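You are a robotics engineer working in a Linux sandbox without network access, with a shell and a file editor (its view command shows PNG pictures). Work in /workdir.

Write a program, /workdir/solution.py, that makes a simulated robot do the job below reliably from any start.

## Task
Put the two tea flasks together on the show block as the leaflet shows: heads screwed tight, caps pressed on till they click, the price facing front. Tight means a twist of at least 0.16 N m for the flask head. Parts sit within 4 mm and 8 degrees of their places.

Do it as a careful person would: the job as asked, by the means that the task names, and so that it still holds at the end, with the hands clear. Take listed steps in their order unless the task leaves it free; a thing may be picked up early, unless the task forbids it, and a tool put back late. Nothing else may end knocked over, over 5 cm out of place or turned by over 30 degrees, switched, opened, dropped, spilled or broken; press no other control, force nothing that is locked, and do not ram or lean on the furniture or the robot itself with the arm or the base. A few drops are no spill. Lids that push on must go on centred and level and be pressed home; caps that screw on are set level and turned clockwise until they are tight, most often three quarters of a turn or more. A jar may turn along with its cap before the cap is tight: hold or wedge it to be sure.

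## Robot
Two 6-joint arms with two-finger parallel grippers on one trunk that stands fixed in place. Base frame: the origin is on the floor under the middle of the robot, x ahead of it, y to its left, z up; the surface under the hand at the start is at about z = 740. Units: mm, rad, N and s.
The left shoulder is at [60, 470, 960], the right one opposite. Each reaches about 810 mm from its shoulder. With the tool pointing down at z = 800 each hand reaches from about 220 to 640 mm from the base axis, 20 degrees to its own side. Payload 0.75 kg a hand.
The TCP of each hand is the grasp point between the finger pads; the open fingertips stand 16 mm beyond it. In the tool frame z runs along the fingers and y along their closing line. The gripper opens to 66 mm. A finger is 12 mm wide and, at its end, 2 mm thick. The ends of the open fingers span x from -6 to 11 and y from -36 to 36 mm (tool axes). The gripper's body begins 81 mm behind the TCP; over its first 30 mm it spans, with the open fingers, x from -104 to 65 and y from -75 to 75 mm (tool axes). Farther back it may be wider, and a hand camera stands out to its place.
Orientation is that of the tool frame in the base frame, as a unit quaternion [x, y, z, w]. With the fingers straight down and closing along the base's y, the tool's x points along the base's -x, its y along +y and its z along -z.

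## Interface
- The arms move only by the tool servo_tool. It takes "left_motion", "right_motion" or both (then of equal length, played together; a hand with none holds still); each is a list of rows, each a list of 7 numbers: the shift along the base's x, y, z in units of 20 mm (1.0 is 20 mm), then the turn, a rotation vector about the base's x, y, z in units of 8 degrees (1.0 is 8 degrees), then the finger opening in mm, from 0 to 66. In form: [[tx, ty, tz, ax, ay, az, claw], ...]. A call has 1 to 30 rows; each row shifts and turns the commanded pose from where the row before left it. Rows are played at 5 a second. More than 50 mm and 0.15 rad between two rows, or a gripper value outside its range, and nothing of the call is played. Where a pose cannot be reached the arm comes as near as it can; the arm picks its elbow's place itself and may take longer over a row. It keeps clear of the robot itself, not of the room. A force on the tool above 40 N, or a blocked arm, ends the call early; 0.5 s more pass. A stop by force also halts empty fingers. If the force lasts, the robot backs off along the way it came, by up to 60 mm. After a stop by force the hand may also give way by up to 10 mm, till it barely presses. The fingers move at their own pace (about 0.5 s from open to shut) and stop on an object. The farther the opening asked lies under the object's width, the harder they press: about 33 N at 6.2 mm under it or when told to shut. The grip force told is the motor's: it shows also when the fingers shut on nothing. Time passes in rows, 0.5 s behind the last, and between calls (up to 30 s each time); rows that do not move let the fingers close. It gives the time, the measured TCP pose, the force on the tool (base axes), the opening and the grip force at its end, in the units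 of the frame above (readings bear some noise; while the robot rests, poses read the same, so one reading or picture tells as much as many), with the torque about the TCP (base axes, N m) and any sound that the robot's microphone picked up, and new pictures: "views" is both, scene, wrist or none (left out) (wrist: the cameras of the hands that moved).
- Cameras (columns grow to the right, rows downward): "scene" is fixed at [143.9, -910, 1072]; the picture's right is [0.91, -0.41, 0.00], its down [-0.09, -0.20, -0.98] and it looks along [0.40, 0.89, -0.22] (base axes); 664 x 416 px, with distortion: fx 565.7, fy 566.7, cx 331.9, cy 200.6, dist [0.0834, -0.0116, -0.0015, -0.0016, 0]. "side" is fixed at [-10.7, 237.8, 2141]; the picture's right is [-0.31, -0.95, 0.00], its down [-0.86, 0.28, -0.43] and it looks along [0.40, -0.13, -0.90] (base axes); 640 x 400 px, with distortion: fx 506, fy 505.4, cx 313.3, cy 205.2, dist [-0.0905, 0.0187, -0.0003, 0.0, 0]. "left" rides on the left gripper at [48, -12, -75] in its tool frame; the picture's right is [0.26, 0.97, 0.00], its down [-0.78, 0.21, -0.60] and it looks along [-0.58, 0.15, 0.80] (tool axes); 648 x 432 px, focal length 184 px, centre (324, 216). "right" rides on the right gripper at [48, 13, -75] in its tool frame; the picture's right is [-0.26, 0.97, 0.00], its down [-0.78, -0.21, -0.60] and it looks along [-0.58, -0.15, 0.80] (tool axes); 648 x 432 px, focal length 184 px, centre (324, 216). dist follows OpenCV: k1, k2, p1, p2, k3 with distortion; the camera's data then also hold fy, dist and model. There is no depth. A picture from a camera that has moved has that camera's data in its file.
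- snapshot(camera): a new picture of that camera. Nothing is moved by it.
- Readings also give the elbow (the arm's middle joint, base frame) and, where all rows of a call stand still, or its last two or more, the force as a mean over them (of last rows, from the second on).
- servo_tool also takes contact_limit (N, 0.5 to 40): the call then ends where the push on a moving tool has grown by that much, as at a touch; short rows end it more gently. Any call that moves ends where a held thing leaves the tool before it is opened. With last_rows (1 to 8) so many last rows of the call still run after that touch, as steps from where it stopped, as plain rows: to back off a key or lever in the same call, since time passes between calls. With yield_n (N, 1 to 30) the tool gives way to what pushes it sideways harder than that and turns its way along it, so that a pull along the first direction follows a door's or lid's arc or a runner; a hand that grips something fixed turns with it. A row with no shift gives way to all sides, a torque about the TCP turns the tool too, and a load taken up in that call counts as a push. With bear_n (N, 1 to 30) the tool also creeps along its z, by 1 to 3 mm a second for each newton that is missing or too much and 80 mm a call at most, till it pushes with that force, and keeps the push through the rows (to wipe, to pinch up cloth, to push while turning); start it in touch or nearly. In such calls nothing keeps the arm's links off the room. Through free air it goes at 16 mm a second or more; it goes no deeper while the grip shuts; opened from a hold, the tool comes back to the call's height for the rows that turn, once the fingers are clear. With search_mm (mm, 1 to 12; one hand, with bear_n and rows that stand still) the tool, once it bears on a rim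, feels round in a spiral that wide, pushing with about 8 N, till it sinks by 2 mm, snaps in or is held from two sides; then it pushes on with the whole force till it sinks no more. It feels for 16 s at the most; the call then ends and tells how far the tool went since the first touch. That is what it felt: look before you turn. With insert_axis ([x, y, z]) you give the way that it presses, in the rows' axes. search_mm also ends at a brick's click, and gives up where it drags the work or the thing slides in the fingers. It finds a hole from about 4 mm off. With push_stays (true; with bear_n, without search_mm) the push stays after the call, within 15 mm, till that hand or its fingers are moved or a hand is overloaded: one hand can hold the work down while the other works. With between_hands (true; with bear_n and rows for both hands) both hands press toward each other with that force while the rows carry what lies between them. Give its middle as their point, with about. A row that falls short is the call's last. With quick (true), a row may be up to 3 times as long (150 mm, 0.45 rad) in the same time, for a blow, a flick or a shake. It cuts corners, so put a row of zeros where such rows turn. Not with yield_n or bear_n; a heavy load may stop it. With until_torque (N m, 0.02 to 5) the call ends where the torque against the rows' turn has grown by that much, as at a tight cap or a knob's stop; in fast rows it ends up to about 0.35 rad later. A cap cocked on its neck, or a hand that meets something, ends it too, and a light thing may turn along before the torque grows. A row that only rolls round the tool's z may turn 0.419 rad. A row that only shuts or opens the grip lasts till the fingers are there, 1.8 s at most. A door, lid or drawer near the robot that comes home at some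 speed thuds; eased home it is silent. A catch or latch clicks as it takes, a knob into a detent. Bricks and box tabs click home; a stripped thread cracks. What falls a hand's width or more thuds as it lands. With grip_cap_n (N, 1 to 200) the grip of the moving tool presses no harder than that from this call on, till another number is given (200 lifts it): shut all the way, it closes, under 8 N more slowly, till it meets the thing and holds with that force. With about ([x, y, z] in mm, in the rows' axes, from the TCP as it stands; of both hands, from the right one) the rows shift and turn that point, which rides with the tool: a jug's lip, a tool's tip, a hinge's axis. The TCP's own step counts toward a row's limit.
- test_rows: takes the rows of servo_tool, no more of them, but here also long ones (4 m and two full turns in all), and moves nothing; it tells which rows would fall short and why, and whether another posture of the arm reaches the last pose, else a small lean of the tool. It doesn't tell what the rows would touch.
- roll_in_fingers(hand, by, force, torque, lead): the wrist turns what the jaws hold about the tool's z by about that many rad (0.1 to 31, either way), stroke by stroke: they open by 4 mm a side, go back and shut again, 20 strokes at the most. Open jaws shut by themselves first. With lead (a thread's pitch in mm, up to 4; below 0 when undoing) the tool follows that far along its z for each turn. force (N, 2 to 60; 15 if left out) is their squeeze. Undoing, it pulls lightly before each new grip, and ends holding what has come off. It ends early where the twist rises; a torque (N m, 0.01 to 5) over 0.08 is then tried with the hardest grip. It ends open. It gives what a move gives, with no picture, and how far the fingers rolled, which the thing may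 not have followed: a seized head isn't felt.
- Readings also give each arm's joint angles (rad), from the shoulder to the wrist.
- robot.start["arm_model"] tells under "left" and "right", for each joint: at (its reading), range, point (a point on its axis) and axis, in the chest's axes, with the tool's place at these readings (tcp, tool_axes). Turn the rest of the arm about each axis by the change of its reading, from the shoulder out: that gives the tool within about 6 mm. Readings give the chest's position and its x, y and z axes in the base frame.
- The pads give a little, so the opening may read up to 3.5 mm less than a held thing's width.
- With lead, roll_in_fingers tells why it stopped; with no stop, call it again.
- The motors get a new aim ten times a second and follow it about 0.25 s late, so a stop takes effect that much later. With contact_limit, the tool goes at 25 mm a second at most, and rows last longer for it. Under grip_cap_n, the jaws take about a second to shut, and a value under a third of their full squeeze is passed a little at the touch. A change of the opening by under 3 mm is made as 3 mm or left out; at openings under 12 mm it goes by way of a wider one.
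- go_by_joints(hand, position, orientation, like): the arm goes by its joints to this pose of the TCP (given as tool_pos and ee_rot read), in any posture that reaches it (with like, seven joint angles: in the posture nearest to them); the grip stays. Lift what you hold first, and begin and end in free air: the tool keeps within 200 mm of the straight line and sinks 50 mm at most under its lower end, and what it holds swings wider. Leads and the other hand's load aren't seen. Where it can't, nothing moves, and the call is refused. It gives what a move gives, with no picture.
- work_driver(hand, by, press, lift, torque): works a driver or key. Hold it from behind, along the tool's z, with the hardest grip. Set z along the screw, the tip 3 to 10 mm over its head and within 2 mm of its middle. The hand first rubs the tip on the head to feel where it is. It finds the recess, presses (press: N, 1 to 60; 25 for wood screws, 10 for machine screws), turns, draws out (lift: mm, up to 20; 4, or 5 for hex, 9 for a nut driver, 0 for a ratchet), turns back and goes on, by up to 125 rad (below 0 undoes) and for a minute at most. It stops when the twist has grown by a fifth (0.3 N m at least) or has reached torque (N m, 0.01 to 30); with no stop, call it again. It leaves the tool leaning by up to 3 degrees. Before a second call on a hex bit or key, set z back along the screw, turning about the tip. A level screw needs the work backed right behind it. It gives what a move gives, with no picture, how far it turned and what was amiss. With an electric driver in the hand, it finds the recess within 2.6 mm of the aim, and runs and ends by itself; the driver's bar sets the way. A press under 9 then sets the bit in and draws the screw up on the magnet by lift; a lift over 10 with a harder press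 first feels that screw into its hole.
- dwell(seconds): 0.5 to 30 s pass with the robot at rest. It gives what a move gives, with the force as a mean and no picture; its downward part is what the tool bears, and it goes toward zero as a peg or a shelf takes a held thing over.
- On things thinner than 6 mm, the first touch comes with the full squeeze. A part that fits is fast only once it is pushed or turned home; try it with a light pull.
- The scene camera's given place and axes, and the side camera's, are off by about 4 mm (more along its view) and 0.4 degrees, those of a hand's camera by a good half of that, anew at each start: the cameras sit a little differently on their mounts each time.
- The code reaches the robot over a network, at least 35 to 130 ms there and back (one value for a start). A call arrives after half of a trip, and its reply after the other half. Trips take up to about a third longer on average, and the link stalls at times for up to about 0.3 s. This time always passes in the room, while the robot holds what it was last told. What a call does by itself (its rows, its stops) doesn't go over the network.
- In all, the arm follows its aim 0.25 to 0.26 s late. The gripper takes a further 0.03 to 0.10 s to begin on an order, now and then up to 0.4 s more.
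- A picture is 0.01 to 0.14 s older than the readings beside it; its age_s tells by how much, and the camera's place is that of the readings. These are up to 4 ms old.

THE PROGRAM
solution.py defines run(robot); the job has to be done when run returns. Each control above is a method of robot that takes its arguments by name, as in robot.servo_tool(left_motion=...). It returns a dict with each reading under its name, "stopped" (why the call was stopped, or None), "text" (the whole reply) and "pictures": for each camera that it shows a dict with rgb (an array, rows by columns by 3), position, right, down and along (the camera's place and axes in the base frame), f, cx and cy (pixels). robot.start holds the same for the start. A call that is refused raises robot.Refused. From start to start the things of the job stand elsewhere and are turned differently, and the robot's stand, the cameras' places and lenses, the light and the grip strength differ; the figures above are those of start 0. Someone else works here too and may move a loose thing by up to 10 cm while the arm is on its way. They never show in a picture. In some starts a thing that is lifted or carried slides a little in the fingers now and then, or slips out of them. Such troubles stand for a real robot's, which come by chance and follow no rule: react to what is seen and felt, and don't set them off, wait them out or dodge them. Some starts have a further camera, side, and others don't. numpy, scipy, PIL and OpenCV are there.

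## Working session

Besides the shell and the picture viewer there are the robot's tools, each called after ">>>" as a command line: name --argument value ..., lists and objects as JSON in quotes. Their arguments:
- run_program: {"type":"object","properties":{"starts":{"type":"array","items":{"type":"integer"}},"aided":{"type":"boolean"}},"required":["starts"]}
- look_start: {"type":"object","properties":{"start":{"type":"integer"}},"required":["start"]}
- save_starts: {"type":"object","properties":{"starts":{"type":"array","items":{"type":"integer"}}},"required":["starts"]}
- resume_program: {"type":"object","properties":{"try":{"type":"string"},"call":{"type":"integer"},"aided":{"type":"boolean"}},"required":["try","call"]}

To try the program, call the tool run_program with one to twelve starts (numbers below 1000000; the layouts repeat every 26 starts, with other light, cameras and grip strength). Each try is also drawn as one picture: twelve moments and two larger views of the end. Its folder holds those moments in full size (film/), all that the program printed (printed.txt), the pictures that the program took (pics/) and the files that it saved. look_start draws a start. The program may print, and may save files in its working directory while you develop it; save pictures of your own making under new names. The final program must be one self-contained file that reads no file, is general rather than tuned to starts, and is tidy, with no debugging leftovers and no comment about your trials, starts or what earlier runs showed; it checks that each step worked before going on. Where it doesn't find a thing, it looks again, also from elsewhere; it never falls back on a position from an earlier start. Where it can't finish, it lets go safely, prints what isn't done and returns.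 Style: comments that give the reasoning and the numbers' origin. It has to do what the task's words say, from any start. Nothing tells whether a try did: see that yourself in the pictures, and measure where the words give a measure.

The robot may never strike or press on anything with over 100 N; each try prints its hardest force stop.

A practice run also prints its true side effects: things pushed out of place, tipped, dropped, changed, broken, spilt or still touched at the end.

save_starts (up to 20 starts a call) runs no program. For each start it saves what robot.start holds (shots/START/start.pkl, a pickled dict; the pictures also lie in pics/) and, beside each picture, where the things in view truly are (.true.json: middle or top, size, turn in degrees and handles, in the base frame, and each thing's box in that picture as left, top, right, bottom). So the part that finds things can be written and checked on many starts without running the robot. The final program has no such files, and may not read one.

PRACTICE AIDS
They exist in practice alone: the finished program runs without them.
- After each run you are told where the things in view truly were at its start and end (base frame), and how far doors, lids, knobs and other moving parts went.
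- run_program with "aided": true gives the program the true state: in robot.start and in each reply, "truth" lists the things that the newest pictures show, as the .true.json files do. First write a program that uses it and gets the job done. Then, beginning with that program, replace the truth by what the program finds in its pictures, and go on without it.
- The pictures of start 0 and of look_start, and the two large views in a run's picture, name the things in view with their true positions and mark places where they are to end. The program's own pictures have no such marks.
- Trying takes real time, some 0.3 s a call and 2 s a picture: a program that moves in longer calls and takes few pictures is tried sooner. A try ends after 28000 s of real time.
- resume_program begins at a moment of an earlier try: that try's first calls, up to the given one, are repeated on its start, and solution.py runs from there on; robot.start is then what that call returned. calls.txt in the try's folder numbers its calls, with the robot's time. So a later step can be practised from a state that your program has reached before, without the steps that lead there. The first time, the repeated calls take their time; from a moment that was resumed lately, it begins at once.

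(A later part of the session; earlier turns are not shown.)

```bash
cd /workdir; cat src/a_geom.py src/c_kit.py src/d_arm.py
```

```text
import copy
import functools
import itertools

import cv2
import numpy as np
from scipy.spatial import ConvexHull
from scipy.spatial.transform import Rotation

# ----------------------------------------------------------------------------
# Poses are 4 x 4 matrices, lengths are mm.
# ----------------------------------------------------------------------------
EX, EY, EZ = np.eye(3)
DEG = np.pi / 180


def unit(v):
    v = np.asarray(v, float)
    return v / np.maximum(np.linalg.norm(v, axis=-1, keepdims=True), 1e-9)


def rot(vector):
    return Rotation.from_rotvec(vector).as_matrix()


def rotvec(matrix):
    return Rotation.from_matrix(matrix[:3, :3]).as_rotvec()


def pose(t=(0, 0, 0), R=np.eye(3)):
    T = np.eye(4)
    T[:3, :3], T[:3, 3] = R, t
    return T


def inv(T):
    return pose(-T[:3, :3].T @ T[:3, 3], T[:3, :3].T)


def apply(T, points):
    return np.asarray(points, float) @ T[:3, :3].T + T[:3, 3]


def shifted(T, by):
    return pose(T[:3, 3] + by, T[:3, :3])


def turned(T, vector, about):
    R = rot(vector)
    return pose(R @ (T[:3, 3] - about) + about, R @ T[:3, :3])


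def angle_between(a, b):
    return np.arccos(np.clip(unit(a) @ unit(b), -1, 1))


def wrap(angle):
    return (angle + np.pi) % (2 * np.pi) - np.pi


def heading(vector):
    return np.arctan2(vector[1], vector[0])


def twist(T, origin):
    """The shift and the turn that lead from the pose origin to the pose T."""
    return np.r_[T[:3, 3] - origin[:3, 3], rotvec(T[:3, :3] @ origin[:3, :3].T)]


def moved(T, by):
    return pose(T[:3, 3] + by[:3], rot(by[3:]) @ T[:3, :3])


def spin(angle):
    return pose(R=rot(angle * EZ))


def spun_like(T, model):
    """The pose T, turned about its own z to be as like the model as it can."""
    M = T[:3, :3].T @ model[:3, :3]
    return T @ spin(np.arctan2(M[1, 0] - M[0, 1], M[0, 0] + M[1, 1]))


def levelled(T, z):
    return spun_like(pose(np.r_[T[:2, 3], z]), T)


def lean(T):
    return angle_between(T[:3, 2], EZ)


# ----------------------------------------------------------------------------
# The kit. All sizes were measured in close-up pictures. Places are given in the
# kit's own frame: on the floor under the middle of the show block, x away from
# the robot, y to its left. Where that frame lies is found anew in every run.
# ----------------------------------------------------------------------------
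TABLE_TOP, BOARD_TOP, BLOCK_TOP = 740.0, 748.0, 758.3
BOARD_X, BOARD_Y = (-192.3, 146.2), (-429.3, 429.3)
BLOCK_X, BLOCK_Y = (-62.3, 62.3), (-115.0, 115.0)
SEATS = {1: (15.6, 60.1, BLOCK_TOP), -1: (15.6, -60.1, BLOCK_TOP)}      # by side: 1 is left, -1 is right
SLOT = (-44.2, 0.0, BLOCK_TOP)
STANDS = {1: (-102.5, 175.0, BOARD_TOP), -1: (-102.5, -175.0, BOARD_TOP)}
HOLDER = (-147.5, 0.0, BOARD_TOP)

# The board is blue and all around it is wood, which gives its outline a known colour step.
BOARD = Body(Shape(solids=[box(BOARD_X, BOARD_Y, (-1, 0))], lines=outline(BOARD_X, BOARD_Y, 0), step=(1, 0, -1)),
             pose((0, 0, BOARD_TOP)))
BLOCK = Body(Shape(solids=[box(BLOCK_X, BLOCK_Y, (BOARD_TOP, BLOCK_TOP))], step=(-1, 0, 1),
                   lines=outline(BLOCK_X, BLOCK_Y, BOARD_TOP) + outline(BLOCK_X, BLOCK_Y, BLOCK_TOP)), pose())
SEAT = Shape(tubes=[(32.1, 36.5, 0, 8.5)], circles=[(r, z) for r in (32.1, 36.5) for z in (0.1, 8.5)])
SLOT_WALLS = Shape(solids=[box((2.1 * s, 7 * s), (-33.5, 33.5), (0, 10.2)) for s in (1, -1)]
                   + [box((-7, 7), (29.5 * s, 33.5 * s), (0, 10.2)) for s in (1, -1)],
                   lines=outline((-7, 7), (-33.5, 33.5), 0.1) + outline((-2.1, 2.1), (-29.5, 29.5), 10.2))
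SHOW_BLOCK = [BLOCK, Body(SLOT_WALLS, pose(SLOT))] + [Body(SEAT, pose(place)) for place in SEATS.values()]

TABLE = Body(Shape(solids=[box((-900, 900), (-1200, 1200), (600, TABLE_TOP)),
                           box(BOARD_X, BOARD_Y, (TABLE_TOP, BOARD_TOP - 1))]), pose())
LEAFLET = Body(Shape(lines=loop([(161, 210, 746), (161, -210, 746), (305, -210, 1005), (305, 210, 1005)]),
                     step=(-1, -1, -1)), pose())
FITTINGS = [Body(Shape(solids=[box((-5, 5), (-21, 21), (0, 9))]), pose(HOLDER))]
FITTINGS += [Body(Shape(tubes=[(0, 25, 0, 7.5), (0, 17, 0, 13)]), pose(place)) for place in STANDS.values()]


def easel(margin):
    """The leaflet and its easel as an obstacle."""
    profile = (157 - margin, 740), (157 - margin, 748), (303 - margin, 1010), (330, 1010), (400, 740)
    return Shape(solids=[[(x, y, z) for x, z in profile for y in (-210 - margin, 210 + margin)]])


class Kind:
    """A sort of part. Its frame is at the middle of its underside, z up when it stands as it should."""

    def __init__(self, name, shape, width, grip_height, grip_force, round_=True):
        self.name, self.shape, self.round = name, shape, round_
        self.width, self.grip_height, self.grip_force = width, grip_height, grip_force
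        self.height = shape.bounds[1, 2]
        self.skin = shape.skin(8)
        points = np.random.default_rng(0).uniform(*shape.bounds, (4000, 3))
        self.inside = points[shape.distance(points) < 0][:150]


BOOT = Kind('boot', Shape(tubes=[(27.6, 29.4, 1.5, 25.7), (0, 28, 0, 3)], flanks=[(29.4, 1.5, 25.7)],
                          circles=[(29.4, 25.7), (27.6, 25.7), (29, 0.5)]), 58.8, 21, 12)
FLASK = Kind('flask', Shape(tubes=[(0, 26, 3.4, 106), (0, 22.6, 0, 3.4), (0, 23.6, 106, 112), (17.9, 19.5, 112, 130)],
                            flanks=[(26, 3.4, 106), (19.5, 119, 129)],
                            circles=[(25, 1.1), (23.6, 112), (17.9, 130), (19.5, 130)]), 52, 70, 25)
LOOP = Kind('loop', Shape(rods=[((27, 8.3 * s, 3.1), (41, 8.9 * s, 3.1), 2.4) for s in (1, -1)]
                          + [((46.7, -4, 3.1), (46.7, 4, 3.1), 2.4)]), 22, 4, 0, round_=False)
RING = Kind('carry ring', Shape(tubes=[(21.2, 27.3, 0, 6)], rods=LOOP.shape.rods,
                                circles=[(27.3, 6), (21.2, 6), (27.3, 0.1)]), 54.6, 4, 12, round_=False)
STRAINER = Kind('strainer', Shape(tubes=[(0, 16.2, 4, 42), (0, 12.5, 0, 4), (15.1, 20.1, 42, 50)],
                                  flanks=[(16.2, 5, 42), (20.1, 42, 50)],
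                                  circles=[(20.1, 50), (15.1, 50), (20.1, 42), (14.9, 1.3)]), 40.2, 48.5, 12)
HEAD = Kind('head', Shape(tubes=[(0, 25.85, 0, 23.5), (6.4, 10.7, 23.5, 36.6)],
                          circles=[(25.85, 0.1), (25.85, 23.5), (10.7, 36.6), (6.4, 36.6)]), 51.7, 14, 30)
CAP = Kind('cap', Shape(tubes=[(0, 17.05, 0, 14.3), (0, 14.2, 14.3, 18)], flanks=[(17.05, 0, 14.3)],
                        circles=[(17.05, 0.1), (17.05, 14.3), (14.2, 18)]), 34.1, 11, 20)
SIGN_X, SIGN_Y = (-1.5, 1.5), (-29, 29)
PRICE_LABEL = loop([(-1.6, -27.1, 11.5), (-1.6, 27.1, 11.5), (-1.6, 27.1, 45.9), (-1.6, -27.1, 45.9)])  # on the front only
SIGN = Kind('price sign', Shape(solids=[box(SIGN_X, SIGN_Y, (0, 48))],
                                lines=PRICE_LABEL + outline(SIGN_X, SIGN_Y, 48) + outline(SIGN_X, SIGN_Y, 0.1)
                                + [((x, y, 0), (x, y, 48)) for x in SIGN_X for y in SIGN_Y]),
            58, 36, 6, round_=False)


# In the leaflet's order: what each part goes on (None: the block), how high over that one's
# underside it ends, and how far it sinks from where it can first touch.
STACK = {BOOT: (None, 1.7, 6.8), FLASK: (BOOT, 4.0, 21.7), RING: (FLASK, 112.0, 17.6), STRAINER: (FLASK, 87.6, 42.0),
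         HEAD: (FLASK, 124.0, 13.6), CAP: (HEAD, 26.3, 10.3), SIGN: (None, 1.7, 11.3)}
HEAD_TRAVEL, CAP_TRAVEL = 4.5, 1.8      # how much farther they sink till screwed tight and clicked on
PITCH = 3.0


class Part(Body):
    def __init__(self, kind, side, colour, T=None):
        super().__init__(kind.shape, T)
        self.kind, self.side, self.colour = kind, side, colour
        self.name = {1: 'left ', -1: 'right ', 0: ''}[side] + kind.name
        self.steps = 0
        self.unplace()
        self.not_at = []                        # places where a closer look did not bear it out

    def unplace(self):
        self.placed = self.finished = self.tight = False
        self.sunk = 0.0

    def at(self, T):
        other = copy.copy(self)
        other.T = T
        return other

    @property
    def middle(self):
        return apply(self.T, self.kind.height / 2 * EZ)


# ----------------------------------------------------------------------------
# The arm. Link lengths and ranges are those of robot.start["arm_model"]. Its
# third joint is locked; the other six are counted so that both arms are alike.
# ----------------------------------------------------------------------------
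SHOULDER = np.array([60.0, 470.0, 960.0])
UPPER_ARM, FOREARM, HAND = np.array([59.55, 0.0, 300.0]), 300.0, 199.7
JOINTS = [0, 1, 3, 4, 5, 6]
JOINT_SIGNS = {1: np.array([-1, 1, 1, -1, 1, -1]), -1: np.ones(6)}
JOINT_RANGE = np.array([(-3.05, 3.05), (-1.81, 1.22), (0.04, 3.10), (-3.05, 3.05), (-1.83, 2.19), (-3.05, 3.05)])
WRIST_REACH = 596.0                 # from the shoulder; rows fall short from about 597 mm on
STIFFNESS = np.array([140, 235, 360, 42, 97, 40])      # N m / rad, from the force read against the joints' lag
LAG_LEARNING = np.array([0.3, 0.7, 0.7, 0, 0.5, 0])    # the share of a miss that is put down to the lag
DOWN = np.diag([-1.0, 1.0, -1.0])   # the tool with its fingers straight down
OPEN = 66.0
PAD = np.array([4.0, 0.0, 8.0])     # the middle of the pads' last 16 mm, in the tool frame


def chain(q):
    """The tool's pose in the shoulder's frame, and each joint's axis and a point on it."""
    R, axes, frames = np.eye(3), [], []
    for angle, (i, j, k) in zip(q, [(0, 1, 2), (2, 0, 1), (2, 0, 1), (0, 1, 2), (2, 0, 1), (0, 1, 2)]):
        step = np.eye(3)
        step[i, i] = step[j, j] = np.cos(angle)
        step[j, i], step[i, j] = np.sin(angle), -np.sin(angle)
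        axes.append(R[:, k])
        R = R @ step
        frames.append(R)
    elbow = frames[1] @ UPPER_ARM
    wrist = elbow + FOREARM * frames[2][:, 2]
    return pose(wrist + HAND * R[:, 2], R), np.array(axes), np.array([0 * elbow, 0 * elbow, elbow] + [wrist] * 3)


def jacobian(q, point=(0, 0, 0)):
    T, axes, origins = chain(q)
    return np.vstack([np.cross(axes, apply(T, point) - origins).T, axes.T])


def postures(T):
    """The two elbow-up postures that give this tool pose; none where it is too far or too near."""
    wrist, upper = T[:3, 3] - HAND * T[:3, 2], np.linalg.norm(UPPER_ARM)
    reach, crank = np.linalg.norm(wrist), np.arctan2(UPPER_ARM[0], UPPER_ARM[2])
    if not 150 < reach < WRIST_REACH:
        return []
    bend = np.arccos((reach ** 2 - upper ** 2 - FOREARM ** 2) / (2 * upper * FOREARM))
    lean = (np.arctan2(np.hypot(*wrist[:2]), wrist[2])
            - np.arctan2(FOREARM * np.sin(bend), upper + FOREARM * np.cos(bend)))
    first = [heading(wrist), lean - crank, bend + crank]
    M = chain(first + [0, 0, 0])[0][:3, :3].T @ T[:3, :3]
    roll, pitch, spin = heading(M[:, 2]), np.arccos(M[2, 2].clip(-1, 1)), np.arctan2(M[2, 1], -M[2, 0])
    return [np.r_[first, roll, pitch, spin], np.r_[first, wrap(roll + np.pi), -pitch, wrap(spin + np.pi)]]


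def usual_lag(q, way):
    """How far each joint's command leads it (rad) while it moves the given way: friction and sag, as measured."""
    T, axes, _ = chain(q)
    lever, hanging = np.sin(q[1] + 0.2), axes @ np.cross(T[:3, 2], -EZ)
    lag = way * np.array([2.4, 0, 7.5, 1.7, 4.4, 2.0]) - np.array([0, 0, 4, 17 * hanging[3], 11 * hanging[4], 0])
    lag[1] = 3 - 13.5 * lever if way[1] > 0 else -30 - 29 * lever
    return lag / 1000


def finger(gap, side, corners):
    return (np.array(corners, float) + [0, (gap - OPEN) / 2, 0]) * [1, side, 1]


def gripper(gap):
    """The gripper as an obstacle. Sizes are the robot's data sheet's, shared out as the pictures show."""
    blade = [(x, y, z) for xs, ys, z in (((0, 10), (33, 36), 16), ((-27, 32), (39, 55), -50),
                                         ((-22, 26), (39, 75), -81)) for x in xs for y in ys]
    return Shape(solids=[finger(gap, 1, blade), finger(gap, -1, blade)])


PALM = Shape(solids=[box((-32, 32), (-75, 75), (-111, -81)), box((-104, -25), (-26, 26), (-140, -81)),
                     box((30, 68), (-28, 28), (-100, -68)), box((-38, 38), (-42, 42), (-225, -111))])
PALM_SKIN = PALM.skin(20)
LINK = Shape(tubes=[(0, 42, 0, 300)])


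def finger_screen(gap):
    """What the fingers hide from their own camera."""
    blade = [(9.6, 33, 17), (0.5, 33, 17), (-25, 39.5, -48), (-17, 40, -85), (24, 41, -85), (30, 41, -50),
             (20, 39, -36), (9.6, 36, 17), (0.5, 36, 17), (-17, 62, -85), (24, 62, -85), (30, 62, -50),
             (20, 56, -30), (-19, 62, -55)]
    return Shape(solids=[finger(gap, 1, blade), finger(gap, -1, blade), box((-30, 22), (-75, 75), (-110, -74))])


def finger_edges(gap):
    """The dark fingers' outlines in the tool frame, which tell how the camera sits on the hand."""
    lines = [((-0.2, 33.0, 15.1), (-22.9, 39.3, -46.5)), ((8.6, 33.1, 16), (1.2, 33.1, 16)),
             ((18.2, 55.5, -29.5), (9.3, 34.9, 16.1)), ((-17.3, 40.5, -58), (-17.5, 40.6, -66))]
    shape = Shape(lines=[finger(gap, 1, line) for line in lines], step=(1, 1, 1))
    return [Body(shape, np.diag([1.0, side, 1, 1])) for side in (1, -1)]


class Trouble(Exception):
    """A step went otherwise than planned; the job looks again and decides anew."""


class Stopped(Trouble):
    """A move was cut short."""


class Arm:
    """One arm, seen in the kit's frame.

    The readings are degrees off the truth, but a few constants explain that to half a millimetre:
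    the joints' zeros, the shoulder's place and the camera's seat. A Kalman filter learns them from
    every picture that shows the board or the block.
    """

    # One sigma (rad, mm) of: six joint zeros; shift and turn of the shoulder and of the camera's seat;
    # and the shift and turn of the tool that all this leaves unexplained at any one place.
    DOUBT = np.r_[np.array([1.5, 1, 1, 4.5, 1, 2.5]) * DEG, 10, 10, 4, np.array([0.5, 0.5, 1]) * DEG,
                  1.6, 1.6, 3, np.full(3, 0.3 * DEG), np.full(3, 0.5), np.full(3, 0.15 * DEG)]

    def __init__(self, robot, side, kit):
        self.robot, self.side, self.name = robot, side, 'left' if side > 0 else 'right'
        self.shoulder = SHOULDER * [1, side, 1]
        self.stand = inv(kit) @ pose(self.shoulder)
        self.seat = pose((47.7, -12.7 * side, -75.45),
                         Rotation.from_euler('ZYX', [90 - 14.85 * side, 0, -36.65], degrees=True).as_matrix())
        self.x, self.P = np.zeros(24), np.diag(self.DOUBT ** 2)
        self.way, self.extra_lag = np.ones(6), {1: np.zeros(6), -1: np.zeros(6)}
        self.opening, self.heard = OPEN, ''
        self.held = self.in_hand = self.board = None
        self.shunned = []                       # postures in which the present part gave trouble
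        self.read(robot.start)
        self.commanded(self.q)

    # -- where things are ------------------------------------------------------

    def read(self, reply):
        self.reply, self.gap = reply, reply[self.name + '_finger_gap']
        self.heard += reply.get('heard', '')
        q = np.array(reply[self.name + '_joint angles'])[JOINTS] * JOINT_SIGNS[self.side]
        # Angles are told to 1 mrad only, the tool's place to 0.1 mm: let that sharpen them.
        J, miss = jacobian(q)[:3], reply[self.name + '_tool_pos'] - self.shoulder - chain(q)[0][:3, 3]
        self.q = q + J.T @ np.linalg.solve(J @ J.T + 300 ** 2 * np.eye(3), miss)

    def base(self, x=None):
        return moved(self.stand, (self.x if x is None else x)[6:12])

    def tool(self, q=None, x=None):
        x = self.x if x is None else x
        return moved(self.base(x) @ chain((self.q if q is None else q) + x[:6])[0], x[18:])

    def mount(self, x=None):
        return self.seat @ moved(np.eye(4), (self.x if x is None else x)[12:18])

    def solve(self, T, near=None):
        """The readings at which the tool truly has the pose T: all of them, or the one nearest to a posture."""
        found = [q - self.x[:6] for q in postures(inv(self.base()) @ moved(T, -self.x[18:]))]
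        found = [q for q in found if (q > JOINT_RANGE[:, 0] + 0.02).all() and (q < JOINT_RANGE[:, 1] - 0.02).all()]
        return found if near is None else min(found, key=lambda q: np.abs(q - near).sum(), default=None)

    def bodies(self):
        """The arm as an obstacle to sight and to the other arm."""
        joints = apply(self.base(), chain(self.q + self.x[:6])[2][1:4])
        links = [Body(LINK, pose(a, Rotation.align_vectors([b - a], [EZ])[0].as_matrix()))
                 for a, b in zip(joints, joints[1:])]
        return links + [Body(PALM, self.tool()), Body(gripper(self.gap), self.tool())]

    # -- calibration -----------------------------------------------------------

    def learn(self, picture, camera, bodies, others, tries):
        """Update the constants from a picture of known bodies; camera(x) is its pose as they predict it.

        tries are (stages, start in sigmas along the most doubtful way); the first good fit ends them.
        """
        picture.T = camera(self.x)
        H = np.stack([twist(camera(self.x + 1e-3 * d), picture.T) for d in np.diag(self.DOUBT)], 1) / (1e-3 * self.DOUBT)
        # Sorted so that the first freedom is the one that moves the picture most, a turn counting at 200 mm.
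        scale = np.repeat([1.0, 200.0], 3)
        spread, axes = np.linalg.eigh(H @ self.P @ H.T * np.outer(scale, scale))
        free = (axes * np.sqrt(spread))[:, ::-1] / scale[:, None]
        # The bodies moving one way is the camera moving the other.
        fits = (Fit([picture], bodies, others, picture.eye, -free, stages, start * np.eye(6)[0]) for stages, start in tries)
        _, fit = best_of(((f.total - f.a @ f.a / 4) / (f.count + 10), f) for f in fits)
        if fit and fit.support > 0.42 and fit.a @ fit.a < 60:
            gain = self.P @ H.T @ np.linalg.inv(free).T
            step = gain @ fit.a
            self.x = self.x + step
            self.P = self.P - gain @ (np.eye(6) - fit.doubt) @ gain.T
            # Some doubt returns: for the curvature over a long step, and so that the filter never goes deaf.
            self.P += np.diag((0.02 * self.DOUBT) ** 2 + (0.02 * self.DOUBT * np.abs(step / self.DOUBT).max()) ** 2)
            picture.T = camera(self.x)
        return fit.support if fit else 0

    def locate(self, picture, landmarks, others, rough=False):
        """Place a picture from the hand's camera in the kit's frame by the landmarks in it."""
        self.x[18:], self.P[18:], self.P[:, 18:] = 0, 0, 0
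        self.P[18:, 18:] = np.diag(self.DOUBT[18:] ** 2)
        sight = (picture, lambda x: self.tool(picture.q, x) @ self.mount(x), landmarks, others)
        if rough:
            self.learn(*sight, [(((50, True), (25, True), (10, True)), start) for start in (0, -1, 1, -2, 2)])
        picture.support = self.learn(*sight, [(((6, True), (3, False)), 0), (((20, True), (8, True), (3, False)), 0)])

    def snapshot(self, rough=False):
        reply = self.call('snapshot', camera=self.name)
        picture = Picture(reply['pictures'][self.name])
        if rough:
            self.learn(picture, self.mount, finger_edges(self.gap), [],
                       [(((16, True), (6, True), (3, True)), start) for start in (0, -1, 1)])
        picture.q, picture.screens = self.q, [Body(finger_screen(self.gap), inv(self.mount()))]
        return picture

    # -- motion ----------------------------------------------------------------

    def call(self, control, **arguments):
        try:
            reply = getattr(self.robot, control)(**arguments)
        except self.robot.Refused as refusal:
            raise Trouble(f'{control} was refused: {refusal}')
        if self.name + '_joint angles' in reply:
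            self.read(reply)
        return reply

    def commanded(self, q):
        """Rows count from the commanded pose, which no reading tells, so it is kept track of."""
        self.order, self.command, self.push = q, chain(q)[0], np.zeros(3)

    def jump(self, q):
        """Go by joints through free air; that sets the commanded pose exactly."""
        before, target, like = self.q, chain(q)[0], np.zeros(7)
        like[JOINTS] = q * JOINT_SIGNS[self.side]
        self.call('go_by_joints', hand=self.name, position=(target[:3, 3] + self.shoulder).tolist(),
                  orientation=Rotation.from_matrix(target[:3, :3]).as_quat().tolist(), like=like.tolist())
        self.commanded(q)
        self.way = np.where(self.q >= before, 1.0, -1.0)

    def play(self, path, push=(0, 0, 0), free=True):
        """Lead the joints through the postures, a row each, while the pads come to push with the given force.

        The joints are springs with friction, so each is commanded ahead by its lag, and by the
        deflection that the push takes. In free air, what they still miss corrects the lags.
        """
        aim, moving, rows = self.q, np.zeros(6, bool), []
        pushes = np.linspace(self.push, push, len(path) + 1)[1:]
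        waist = self.order[0] - aim[0]
        for k, (q, self.push) in enumerate(zip(path, pushes)):
            # A joint with next to nothing to do keeps its command, and so stays put in its friction.
            goes = (np.abs(q - aim) > 0.0005) | moving & ((q - aim) * self.way > 0)
            self.way, aim, moving = np.where(goes, np.sign(q - aim), self.way), np.where(goes, q, aim), moving | goes
            lag = usual_lag(aim, self.way) + np.where(self.way > 0, self.extra_lag[1], self.extra_lag[-1])
            if moving[0]:                       # the waist is hardly damped: a sudden lead would make it coast
                lag[0] = waist = waist + (lag[0] - waist) / min(3, len(path) - k)
            self.order = np.where(moving, aim + lag, self.order)
            load = jacobian(aim + self.x[:6], PAD)[:3].T @ self.push / 1000
            target = chain(self.order + load / STIFFNESS)[0]
            step = twist(target, self.command)
            n = int(max(np.linalg.norm(step[:3]) / 48, np.linalg.norm(step[3:]) / 0.145)) + 1
            rows += [np.r_[step[:3] / 20 / n, step[3:] / (8 * DEG) / n, self.opening].tolist()] * n
            self.command = target
        for k in range(0, len(rows), 30):
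            self.servo(rows[k:k + 30])
        if free:
            miss = np.where(moving, aim - self.q, 0).clip(-0.02, 0.02) * LAG_LEARNING
            for way, extra in self.extra_lag.items():
                extra[:] = (extra + miss * np.where(self.way == way, 1, 0.3)).clip(-0.03, 0.03)

    def servo(self, rows, **options):
        reply = self.call('servo_tool', **{self.name + '_motion': rows}, **options)
        cut_short = reply['stopped'] or next((key for key in reply if 'out of reach' in key), None)
        if cut_short:
            self.commanded(self.q)              # after a stop the command is the measured pose
            raise Stopped(f'the {self.name} arm stopped: {cut_short}')

    def grip(self, opening, force=None):
        """Work the fingers while the arm's command stays as it is; a gentle grip takes a second to shut."""
        self.opening = float(np.clip(opening, 0, OPEN))
        row = [0] * 6 + [self.opening]
        self.servo([row]) if force is None else self.servo([row] * 3, grip_cap_n=force)

    def follow(self, poses, q=None):
        """Postures through the poses, going on from the posture q; None where the arm cannot follow."""
        q, path = self.q if q is None else q, []
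        for T in poses:
            before, q = q, self.solve(T, q)
            if q is None or np.abs(q - before).max() > 0.5:
                return None
            path.append(q)
        return path

    def line(self, T, step=8.0, q=None):
        """Postures that lead the pads straight to where the pose T has them, slow at both ends."""
        origin = self.tool(q) @ pose(PAD)
        way = twist(T @ pose(PAD), origin)
        shares = eased(max(np.linalg.norm(way[:3]), 150 * np.linalg.norm(way[3:])) / step)
        return self.follow([moved(origin, share * way) @ pose(-PAD) for share in shares], q)

    def glide(self, T, step=8.0, **options):
        self.play(self.sure(self.line(T, step)), **options)

    def sure(self, path):
        if path is None:
            raise Trouble(f'the {self.name} arm cannot go that way')
        return path

    def near(self, T, point, within, q=None):
        """Whether the given point of the tool is where the pose T has it; height and tilt matter least."""
        miss = apply(T, point) - apply(self.tool(q), point)
        turn = np.linalg.norm(twist(T, self.tool(q))[3:])
        return np.hypot(*miss[:2]) < within and abs(miss[2]) < 2 + within and turn < (0.7 + within) * DEG

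    def settle(self, T, point=PAD, within=0.8):
        """Correct the pose. The wrist has little friction, so it takes up small misses alone; the
        big joints stop true only after a run-up, so for a larger miss the hand comes down anew.
        The wrist follows its command to half a degree only, which is why this can take a few goes."""
        weights = np.array([1, 1, 0.15, 35, 35, 35])
        for _ in range(4):
            if self.near(T, point, within):
                return
            miss = np.r_[apply(T, point) - apply(self.tool(), point), twist(T, self.tool())[3:]]
            J = np.kron(np.eye(2), self.base()[:3, :3]) @ jacobian(self.q + self.x[:6], point)[:, 3:]
            J = J * weights[:, None]
            nudge = np.r_[0, 0, 0, np.linalg.solve(J.T @ J + 4 * np.eye(3), J.T @ (miss * weights))]
            if self.near(T, point, 0.8 * within, self.q + nudge):
                self.play([self.q + share * nudge for share in (0.5, 0.9, 1)], free=False)
            else:
                rise = self.sure(self.line(shifted(T, 8 * EZ), 3))
                self.play(rise + self.sure(self.line(T, 3, rise[-1])))


def eased(rows):
    """Shares of a way that takes this many rows at full speed; the slow end keeps the joints from coasting."""
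    n = int(np.ceil(1.5 * rows)) + 1
    t = np.arange(1, n + 1) / n
    return t * t * (3 - 2 * t)


def swing(q0, q1, step=40.0):
    """Postures along the straight way in joint space."""
    longest = max(np.linalg.norm(jacobian(q) @ (q1 - q0) * np.repeat([1, 300], 3)) for q in (q0, (q0 + q1) / 2, q1))
    return [q0 + share * (q1 - q0) for share in eased(max(longest, 150 * np.abs(q1 - q0).max()) / step)]
```

```bash
cd /workdir; cat src/e_find.py src/f_room.py
```

```text
# ----------------------------------------------------------------------------
# Finding a part: its colour votes for places, and its edges decide.
# ----------------------------------------------------------------------------
CELL = 4.0
GRID = np.stack(np.meshgrid(np.arange(-380, 290, CELL), np.arange(-580, 581, CELL), indexing='ij'), -1)


def beyond(xy, x_range, y_range):
    """How far places lie outside a rectangle along x and along y; negative inside."""
    return np.abs(xy - [np.mean(x_range), np.mean(y_range)]) - [np.ptp(x_range) / 2, np.ptp(y_range) / 2]


def floor_under(xy):
    z = np.where(beyond(xy, BOARD_X, BOARD_Y).max(-1) < 0, BOARD_TOP, TABLE_TOP)
    for stand in STANDS.values():
        z = np.where(np.linalg.norm(xy - stand[:2], axis=-1) < 25, BOARD_TOP + 8, z)
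    return np.where(beyond(xy, BLOCK_X, BLOCK_Y).max(-1) < 0, BLOCK_TOP, z)


def board_colour(picture, things):
    """The board's log-colour in this picture, which stands for light and camera; None if too little is seen."""
    points = np.array(list(itertools.product(np.linspace(*BOARD_X, 20)[1:-1], np.linspace(*BOARD_Y, 44)[1:-1],
                                             [BOARD_TOP + 0.1])))
    seen = points[picture.sees(points, things, -3)]
    return np.median(picture.at(picture.log, picture.project(seen)), 0) if len(seen) > 40 else None


@functools.lru_cache(24)
def colour_votes(picture, colour):
    """A map of the picture: 1 on this colour, -1 on bare board or wood, 0 elsewhere."""
    r, g, b = np.moveaxis(picture.log - picture.board, 2, 0)
    light, warm, green = (r + g + b) / 3, r - b, g - (r + b) / 2
    # The limits lie midway between the colours' clusters, measured against the board under many lights.
    bare = ((light > -0.35) & (np.abs(warm) < 0.06) & (np.abs(green) < 0.04)
            | (light > -0.2) & (warm > 0.47) & (np.abs(green - 0.05) < 0.07))
    own = {'black': light < -0.65, 'green': (green > 0.15) & (warm < 0.52), 'yellow': (green > 0.16) & (warm > 0.6),
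           'steel': (np.abs(green - 0.02) < 0.08) & (warm < 0.62),
           'red': (green < -0.08) | (light > -0.2) & (green < 0.02)}[colour]
    return np.where(bare, -1, own).astype(np.float32)


def covered(picture, things):
    """A map of the picture: where it shows the robot or one of these things."""
    pixels = np.stack(np.meshgrid(*(np.arange(1, n, 3) for n in picture.size)), -1)
    rays = np.c_[(pixels.reshape(-1, 2) - picture.centre) / picture.f, np.ones(pixels.size // 2)] @ picture.T[:3, :3].T
    ends = picture.eye + rays * ((picture.eye[2] - TABLE_TOP) / np.maximum(-rays[:, 2:], 0.1))
    known = ~picture.sees(ends, things, -2.5)
    return cv2.resize(known.reshape(pixels.shape[:2]).astype(np.uint8), tuple(picture.size),
                      interpolation=cv2.INTER_NEAREST) > 0


def attitudes(kind):
    """The ways that a part can rest, as lists of poses over the point under its middle."""
    headings = [rot(a * DEG * EZ) for a in range(0, 360, 15)]
    if kind is SIGN:
        return [[pose(R=R) for R in headings if R[0, 0] > 0]]
    if kind is RING:
        return [[pose(R=R) for R in headings]]
    # On its side a part leans from its widest rim down to its foot.
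    foot = kind.shape.tubes[0][1]
    over = rot((np.pi / 2 - np.arcsin((kind.width / 2 - foot) / kind.height)) * EY)
    return [[pose()], [pose(R=R) @ pose((-kind.height / 2, 0, foot), over) for R in headings]]


def restings(kind, xy, attitude):
    """The poses that the part may have at this place: near the board's edge it may lean over it."""
    outside = beyond(xy, BOARD_X, BOARD_Y)
    out, radius = outside.max(), kind.shape.tubes[0][1] if kind.round else 0
    if not -6 < out < radius + 6 or attitude[2, 2] < 0.9:
        return [pose(np.r_[xy, floor_under(xy)]) @ attitude]
    outward = np.eye(3)[outside.argmax()] * np.sign(xy[outside.argmax()])
    tilt = np.arcsin(min((BOARD_TOP - TABLE_TOP) / (radius + max(out, 0) + 1e-6), 1))
    leaning = pose(np.r_[xy, TABLE_TOP + radius * np.sin(tilt)] - outward * np.sin(tilt) * kind.height / 2,
                   rot(tilt * np.cross(EZ, outward)))
    return [T @ attitude for T, possible in ((pose(np.r_[xy, BOARD_TOP]), out < 8), (leaning, kind.round),
                                             (pose(np.r_[xy, TABLE_TOP]), out > radius - 6)) if possible]


def rest_freedom(part, shift, turn):
    """How a part at rest may be off: one that stands on a level face can only slide and spin."""
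    level = part.T[2, 2] > 0.999
    return freedom((shift, shift, 0.7 if level else 2),
                   (0.3 if level else 3,) * 2 + (0 if part.kind.round and level else turn,))


def judge(part, pictures, things, free, about=None, outlines_first=True):
    """Lay the part on the edges near its pose: (score, pose). The score is the share of its edges
    that are found, less where its colour is missing; true poses get about 0.7, others under 0.45."""
    fit = Fit(pictures, [part], things, part.middle if about is None else about, free, ((8, outlines_first), (3, False)))
    points = apply(fit.move @ part.T, part.kind.inside)
    votes = np.concatenate([p.at(colour_votes(p, part.colour), p.project(points[p.sees(points, things)]))
                            for p in pictures])
    colour = votes.sum() / (np.abs(votes).sum() + 0.1 * len(votes) + 1)
    if part.placed and not (votes < 0).any():   # of a flask, often just the steel neck is in sight
        colour = max(colour, 0.5)
    return fit.total / (fit.count + 10) * min(colour + 0.3, 1), fit.move @ part.T


def best_of(sightings, enough=0.62):
    """The best of some (score, pose), which are worked out only until one is good enough."""
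    best = 0, None
    for sighting in sightings:
        best = max(best, sighting, key=lambda s: s[0])
        if best[0] > enough:
            break
    return best


def sightings_near(part, pictures, things, free, spread=6):
    """Fits from the part's pose and, as one may catch on a shadow, from some places round it."""
    for by in np.vstack([np.zeros(3), circle(spread, 0, 5)]):
        for outlines_first in (True, False):
            yield judge(part.at(shifted(part.T, by)), pictures, things, free, outlines_first=outlines_first)


def search(part, pictures, coloured, wooden, allowed):
    """The best (score, pose) for the part on the allowed cells; other coloured things get no votes."""
    kind, floor, things = part.kind, floor_under(GRID), coloured + wooden
    maps = [np.minimum(colour_votes(picture, part.colour), ~covered(picture, coloured)) for picture in pictures]

    @functools.lru_cache(None)
    def layer(level):
        points = np.dstack([GRID, floor + level * 2 * CELL + 3])
        uvs = [picture.project(points) for picture in pictures]
        votes = sum(p.at(m, uv) * p.shows(uv) for p, m, uv in zip(pictures, maps, uvs))
        return np.pad(votes, 25)

    def rough_sightings(poses):
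        scores = np.zeros((len(poses), *floor.shape), np.float32)
        for score, attitude in zip(scores, poses):
            for i, j, level in np.round((apply(attitude, kind.inside) - 3 * EZ) / [CELL, CELL, 2 * CELL]).astype(int):
                score += layer(max(level, 0))[25 + i:, 25 + j:][:floor.shape[0], :floor.shape[1]] / len(kind.inside)
        best = scores.max(0) * allowed
        for _ in range(4):
            i, j = np.unravel_index(best.argmax(), best.shape)
            if best[i, j] < 0.3:
                return
            best[np.linalg.norm(GRID - GRID[i, j], axis=2) < 45] = 0
            k = scores[:, i, j].argmax()
            # A colour blob hardly tells how a lying part is turned, nor its two ends apart.
            tries = poses[k % 2::2] if abs(poses[k][2, 2]) < 0.9 else [poses[k]]
            guesses = [part.at(T) for attitude in tries for T in restings(kind, GRID[i, j], attitude)]
            yield best_of((judge(guess, pictures, things, rest_freedom(guess, 5, 12)) for guess in guesses), 1)

    def sightings():
        for poses in attitudes(kind):
            for score, T in rough_sightings(poses):
                yield score, T
                if score > 0.15:
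                    yield from sightings_near(part.at(T), pictures, things, rest_freedom(part.at(T), 5, 12), 8)

    return best_of(sightings())


# ----------------------------------------------------------------------------
# What stands where, and how a hand gets past it.
# ----------------------------------------------------------------------------
# Viewpoints (place, azimuth, tilt) with y counted toward the arm's own side. The first is where a hand
# waits; the first four show that half of the table between them, the rest see behind the taller things.
VIEWS = [((-200, 340, 950), -15, 5), ((-40, 330, 960), 20, 20), ((-120, 150, 960), -60, 15), ((-230, 150, 930), 25, -5),
         ((0, 210, 950), -50, 35), ((-120, 430, 930), 50, 10), ((-240, 250, 900), -70, 0)]
FOUND, LIKELY = 0.5, 0.3            # scores at which a part is taken as found, and as worth a closer look


def locate_kit(picture):
    """The kit's frame in the base frame, to a centimetre, from a fixed camera; None if it is not seen."""
    fits = []
    for x, y in itertools.product(range(425, 726, 75), range(-240, 241, 60)):
        guess = pose((x, y, 0))
        fit = Fit([picture], [Body(b.shape, guess @ b.T) for b in (BOARD, BLOCK)], [], np.array([x, y, BLOCK_TOP]),
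                  freedom((60, 60, 8), (0.5, 0.5, 6)), ((40, True), (15, True), (5, True)))
        fits.append((fit.total, fit.support, fit.move @ guess))
    _, support, T = max(fits, key=lambda f: f[0])
    if support < 0.45:
        return None
    return pose(np.r_[apply(T, (0, 0, BLOCK_TOP))[:2], 0], rot(heading(T[:3, 0]) * EZ))


def tool_axes(azimuth, tilt):
    """Fingers down, then leaning by tilt toward the azimuth; they close across that direction."""
    return rot(azimuth * EZ) @ rot(-tilt * EY) @ DOWN


def strain(q, easy_reach=570):
    """How awkward a posture is for fine work: near full stretch or a joint's stop, the wrist straight or wound up."""
    reach, spare = np.linalg.norm(chain(q)[2][3]), np.minimum(q - JOINT_RANGE[:, 0], JOINT_RANGE[:, 1] - q)
    spare[1] *= 2                       # the shoulder moves the hand farthest, so it needs the least spare
    return ((max(reach - easy_reach, 0) / 8) ** 2 + (max(0.35 - abs(q[4]), 0) / 0.12) ** 2
            + (max(0.2 - spare.min(), 0) / 0.04) ** 2 + 0.3 * q[3] ** 2 + 0.1 * q[5] ** 2
            + 100 * (reach > WRIST_REACH - 4))


@functools.lru_cache(None)
def finger_skin(gap):
    return gripper(gap).skin(7)


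class Room:
    def __init__(self, robot, kit):
        self.arms = {side: Arm(robot, side, kit) for side in (1, -1)}
        colours = {RING: 'yellow', STRAINER: 'steel', CAP: 'yellow', SIGN: 'red'}
        self.parts = {(kind, side): Part(kind, side, colours.get(kind, 'black' if side > 0 else 'green'))
                      for kind in STACK for side in ((0,) if kind is SIGN else (1, -1))}
        self.block = pose()                     # how far the show block, which lies loose, has moved
        self.leaflet = Body(easel(25), pose())  # its place varies by that much, till it is measured
        # The robot's own platform reaches to x = 170 in the base frame.
        self.platform = Body(Shape(solids=[box((-200, 175), (-700, 700), (0, 880))]), inv(kit))

    # -- seeing ----------------------------------------------------------------

    def show_block(self):
        return [Body(body.shape, self.block @ body.T) for body in SHOW_BLOCK]

    def coloured(self, *but):
        for arm in self.arms.values():
            if arm.held:
                arm.held.T = arm.tool() @ arm.in_hand
        return [self.leaflet, self.platform] + [p for p in self.parts.values() if p.T is not None and p not in but]

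    def things(self, *but):
        return self.coloured(*but) + FITTINGS + self.show_block()

    def look(self, arm, rough=False):
        picture = arm.snapshot(rough)
        picture.other_arm = self.arms[-arm.side].bodies()
        arm.locate(picture, [BOARD] + self.show_block(), self.coloured() + FITTINGS, rough)
        colour = board_colour(picture, self.things())
        picture.board = arm.board = arm.board if colour is None else colour
        return picture

    def survey(self):
        """Calibrate both arms on the board, and find the parts in the same pictures."""
        for arm in self.arms.values():
            arm.jump(self.viewpoint(arm, (-200, 340, 980), 0, 0))
        pictures = {}
        for side, arm in self.arms.items():
            pictures[side] = []
            for k, view in enumerate(VIEWS[:4]):
                self.travel(arm, self.viewpoint(arm, *view))
                pictures[side].append(self.look(arm, rough=k < 2))
            for picture in pictures[side]:      # the first ones were placed by an arm that knew less
                arm.locate(picture, [BOARD] + self.show_block(), self.coloured() + FITTINGS)
            if np.median([picture.support for picture in pictures[side]]) < 0.45:
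                raise Trouble(f'the {arm.name} camera does not make out the board')
            self.park(arm)
        pictures[0] = pictures[1] + pictures[-1]
        fit = max((Fit(pictures[0], [LEAFLET], [], LEAFLET.shape.bounds[0] * [1, 0, 1], freedom((6, 15, 0), (0, 0, 1)),
                       ((10, True), (4, True)), (0, start, 0)) for start in (0, -1.3, 1.3)), key=lambda f: f.support)
        if fit.support > 0.5:
            self.leaflet = Body(easel(3), fit.move)
        # Tall and plainly coloured parts first, so that they are not taken for the others.
        for kind in (FLASK, HEAD, BOOT, RING, CAP, SIGN, STRAINER):
            for part in (p for p in self.parts.values() if p.kind is kind):
                self.spot(part, pictures[part.side], FOUND, GRID[..., 1] * part.side > -30)

    def spot(self, part, pictures, needed, allowed=True):
        """Search the pictures for a part whose place is not known; True if it is found."""
        for place in part.not_at:
            allowed = allowed & (np.linalg.norm(GRID - place, axis=2) > 30)
        score, T = search(part, pictures, self.coloured(part), FITTINGS + self.show_block(), allowed)
        part.T = T if score > needed else None
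        return part.T is not None

    def tour(self, side):
        """Pictures from one viewpoint after another, beginning on that side."""
        for side in (side, -side):
            arm = self.use(side)
            for view in VIEWS:
                self.travel(arm, self.viewpoint(arm, *view))
                yield self.look(arm)

    def inspect(self, arm, point):
        """A picture of that point, from as near and as steeply above as the arm manages with ease."""
        options, ahead = [], heading(point - arm.base()[:3, 3])
        for aside, rise, distance, tilt in itertools.product((0, -25, 25), (55, 45, 35), (190, 230, 300), (15, 30)):
            R = tool_axes(ahead + aside * DEG, tilt * DEG)
            eye = point - distance * rot((ahead + aside * DEG) * EZ) @ rot(rise * DEG * EY) @ EX
            options += [(strain(q, 560) + distance / 50 - rise / 10 + abs(aside) / 25 - tilt / 30, q)
                        for q in arm.solve(pose(eye - R @ arm.seat[:3, 3], R))]
        options.sort(key=lambda option: option[0])
        arm.opening = OPEN
        self.travel(arm, arm.sure(next((q for _, q in options if self.clearance(arm, [q], OPEN) > 16), None)))
        return self.look(arm)

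    def confirm(self, part, picture):
        """Sharpen the pose of a part at rest; False if it is not where it was."""
        others, guesses = self.things(part), [part]
        if part.placed and len(Edges(picture, [part], others, 1).points) < 40:
            return True                         # too little of it is in sight to tell
        if not part.placed and part.kind.round and lean(part.T) < 25 * DEG:
            guesses += [part.at(T) for T in restings(part.kind, part.middle[:2], pose()) if lean(T) + lean(part.T) > 0.1]
        # A part in its place has little play, so there the nearest fair fit is the right one.
        doubt, enough = (1.2, 0.45) if part.placed else (3, 0.62)
        score, T = best_of((best_of(sightings_near(guess, [picture], others, rest_freedom(guess, doubt, 4), 2 * doubt),
                                    enough) for guess in guesses), enough)
        if score > 0.35:
            T = levelled(T, part.T[2, 3]) if part.placed else T
            part.T = spun_like(T, part.T) if part.kind.round else T
        return score > 0.35

    def watch_block(self, arm):
        """Measure the show block against the board, since work on it can shift it."""
        picture = arm.snapshot()
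        picture.other_arm = self.arms[-arm.side].bodies()
        arm.locate(picture, [BOARD], self.things())
        fit = Fit([picture], self.show_block(), self.coloured() + FITTINGS, apply(self.block, BLOCK_TOP * EZ),
                  freedom((4, 4, 0), (0, 0, 2)), ((16, True), (6, True), (3, False)))
        if fit.support > 0.45:
            self.block = fit.move @ self.block

    # -- getting about ---------------------------------------------------------

    def clearance(self, arm, path, gap, load=None, but=(), cap=20):
        """The least room (mm) that the hand, the forearm and a load (its points in the tool frame) keep."""
        fine = finger_skin(round(gap)) if load is None else np.vstack([finger_skin(round(gap)), load])
        points, spare = [], np.r_[np.zeros(len(fine)), np.full(len(PALM_SKIN), 3), np.full(6, 45)]
        for q in path:
            elbow, wrist = apply(arm.base(), chain(q + arm.x[:6])[2][2:4])
            points += [apply(arm.tool(q), np.vstack([fine, PALM_SKIN])), np.linspace(elbow, wrist, 6)]
        points, spare = np.vstack(points), np.tile(spare, len(path))
        obstacles = [TABLE, BOARD] + self.things(arm.held, *but) + self.arms[-arm.side].bodies()
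        return min((body.distance(points, cap + 45) - spare).min() for body in obstacles).clip(None, cap)

    @staticmethod
    def raised(arm, q, z):
        """A posture with the tool at the height z, drawn toward the shoulder if the reach asks for it."""
        T = arm.tool(q)
        back = unit((arm.base()[:3, 3] - T[:3, 3]) * [1, 1, 0])
        options = (arm.solve(shifted(T, (z - T[2, 3]) * EZ + pull * back), q) for pull in range(0, 160, 15))
        return q if z <= T[2, 3] else next((option for option in options if option is not None), None)

    def travel(self, arm, goal):
        """Take the hand to a posture: empty over the height of a flask, loaded no higher than needed."""
        load = apply(arm.in_hand, arm.held.kind.skin) if arm.held else None
        gap = arm.gap if arm.held else arm.opening
        # The hand trails its command by some millimetres; at either end it may be nearer than that to things.
        needed = min(14, self.clearance(arm, [arm.q, goal], gap, load) - 1.5)
        start, end = arm.tool()[:3, 3], arm.tool(goal)[:3, 3]
        lowest = 925 if not arm.held and np.linalg.norm(end - start) > 60 else min(start[2], end[2])
        for z in [lowest] + list(np.arange(max(start[2], end[2], lowest), 1130, 25)):
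            stops = [arm.q, self.raised(arm, arm.q, z), self.raised(arm, goal, z), goal]
            if any(stop is None for stop in stops):
                continue
            legs = [(a, b) for a, b in zip(stops, stops[1:]) if a is not b]
            if all(self.clearance(arm, swing(a, b, 18), gap, load) >= needed for a, b in legs):
                return arm.play([q for a, b in legs for q in swing(a, b, 30 if arm.held else 40)])
        raise Trouble(f'no free way for the {arm.name} hand')

    @staticmethod
    def viewpoint(arm, place, azimuth, tilt):
        T = pose(np.multiply(place, [1, arm.side, 1]), tool_axes(azimuth * arm.side * DEG, tilt * DEG))
        return arm.sure(min(arm.solve(T), key=strain, default=None))

    def park(self, arm):
        goal = self.viewpoint(arm, *VIEWS[0])
        if np.abs(goal - arm.q).max() > 0.1:
            self.travel(arm, goal)

    def use(self, side):
        """The arm of that side, once the other is out of its way."""
        self.park(self.arms[-side])
        return self.arms[side]
```

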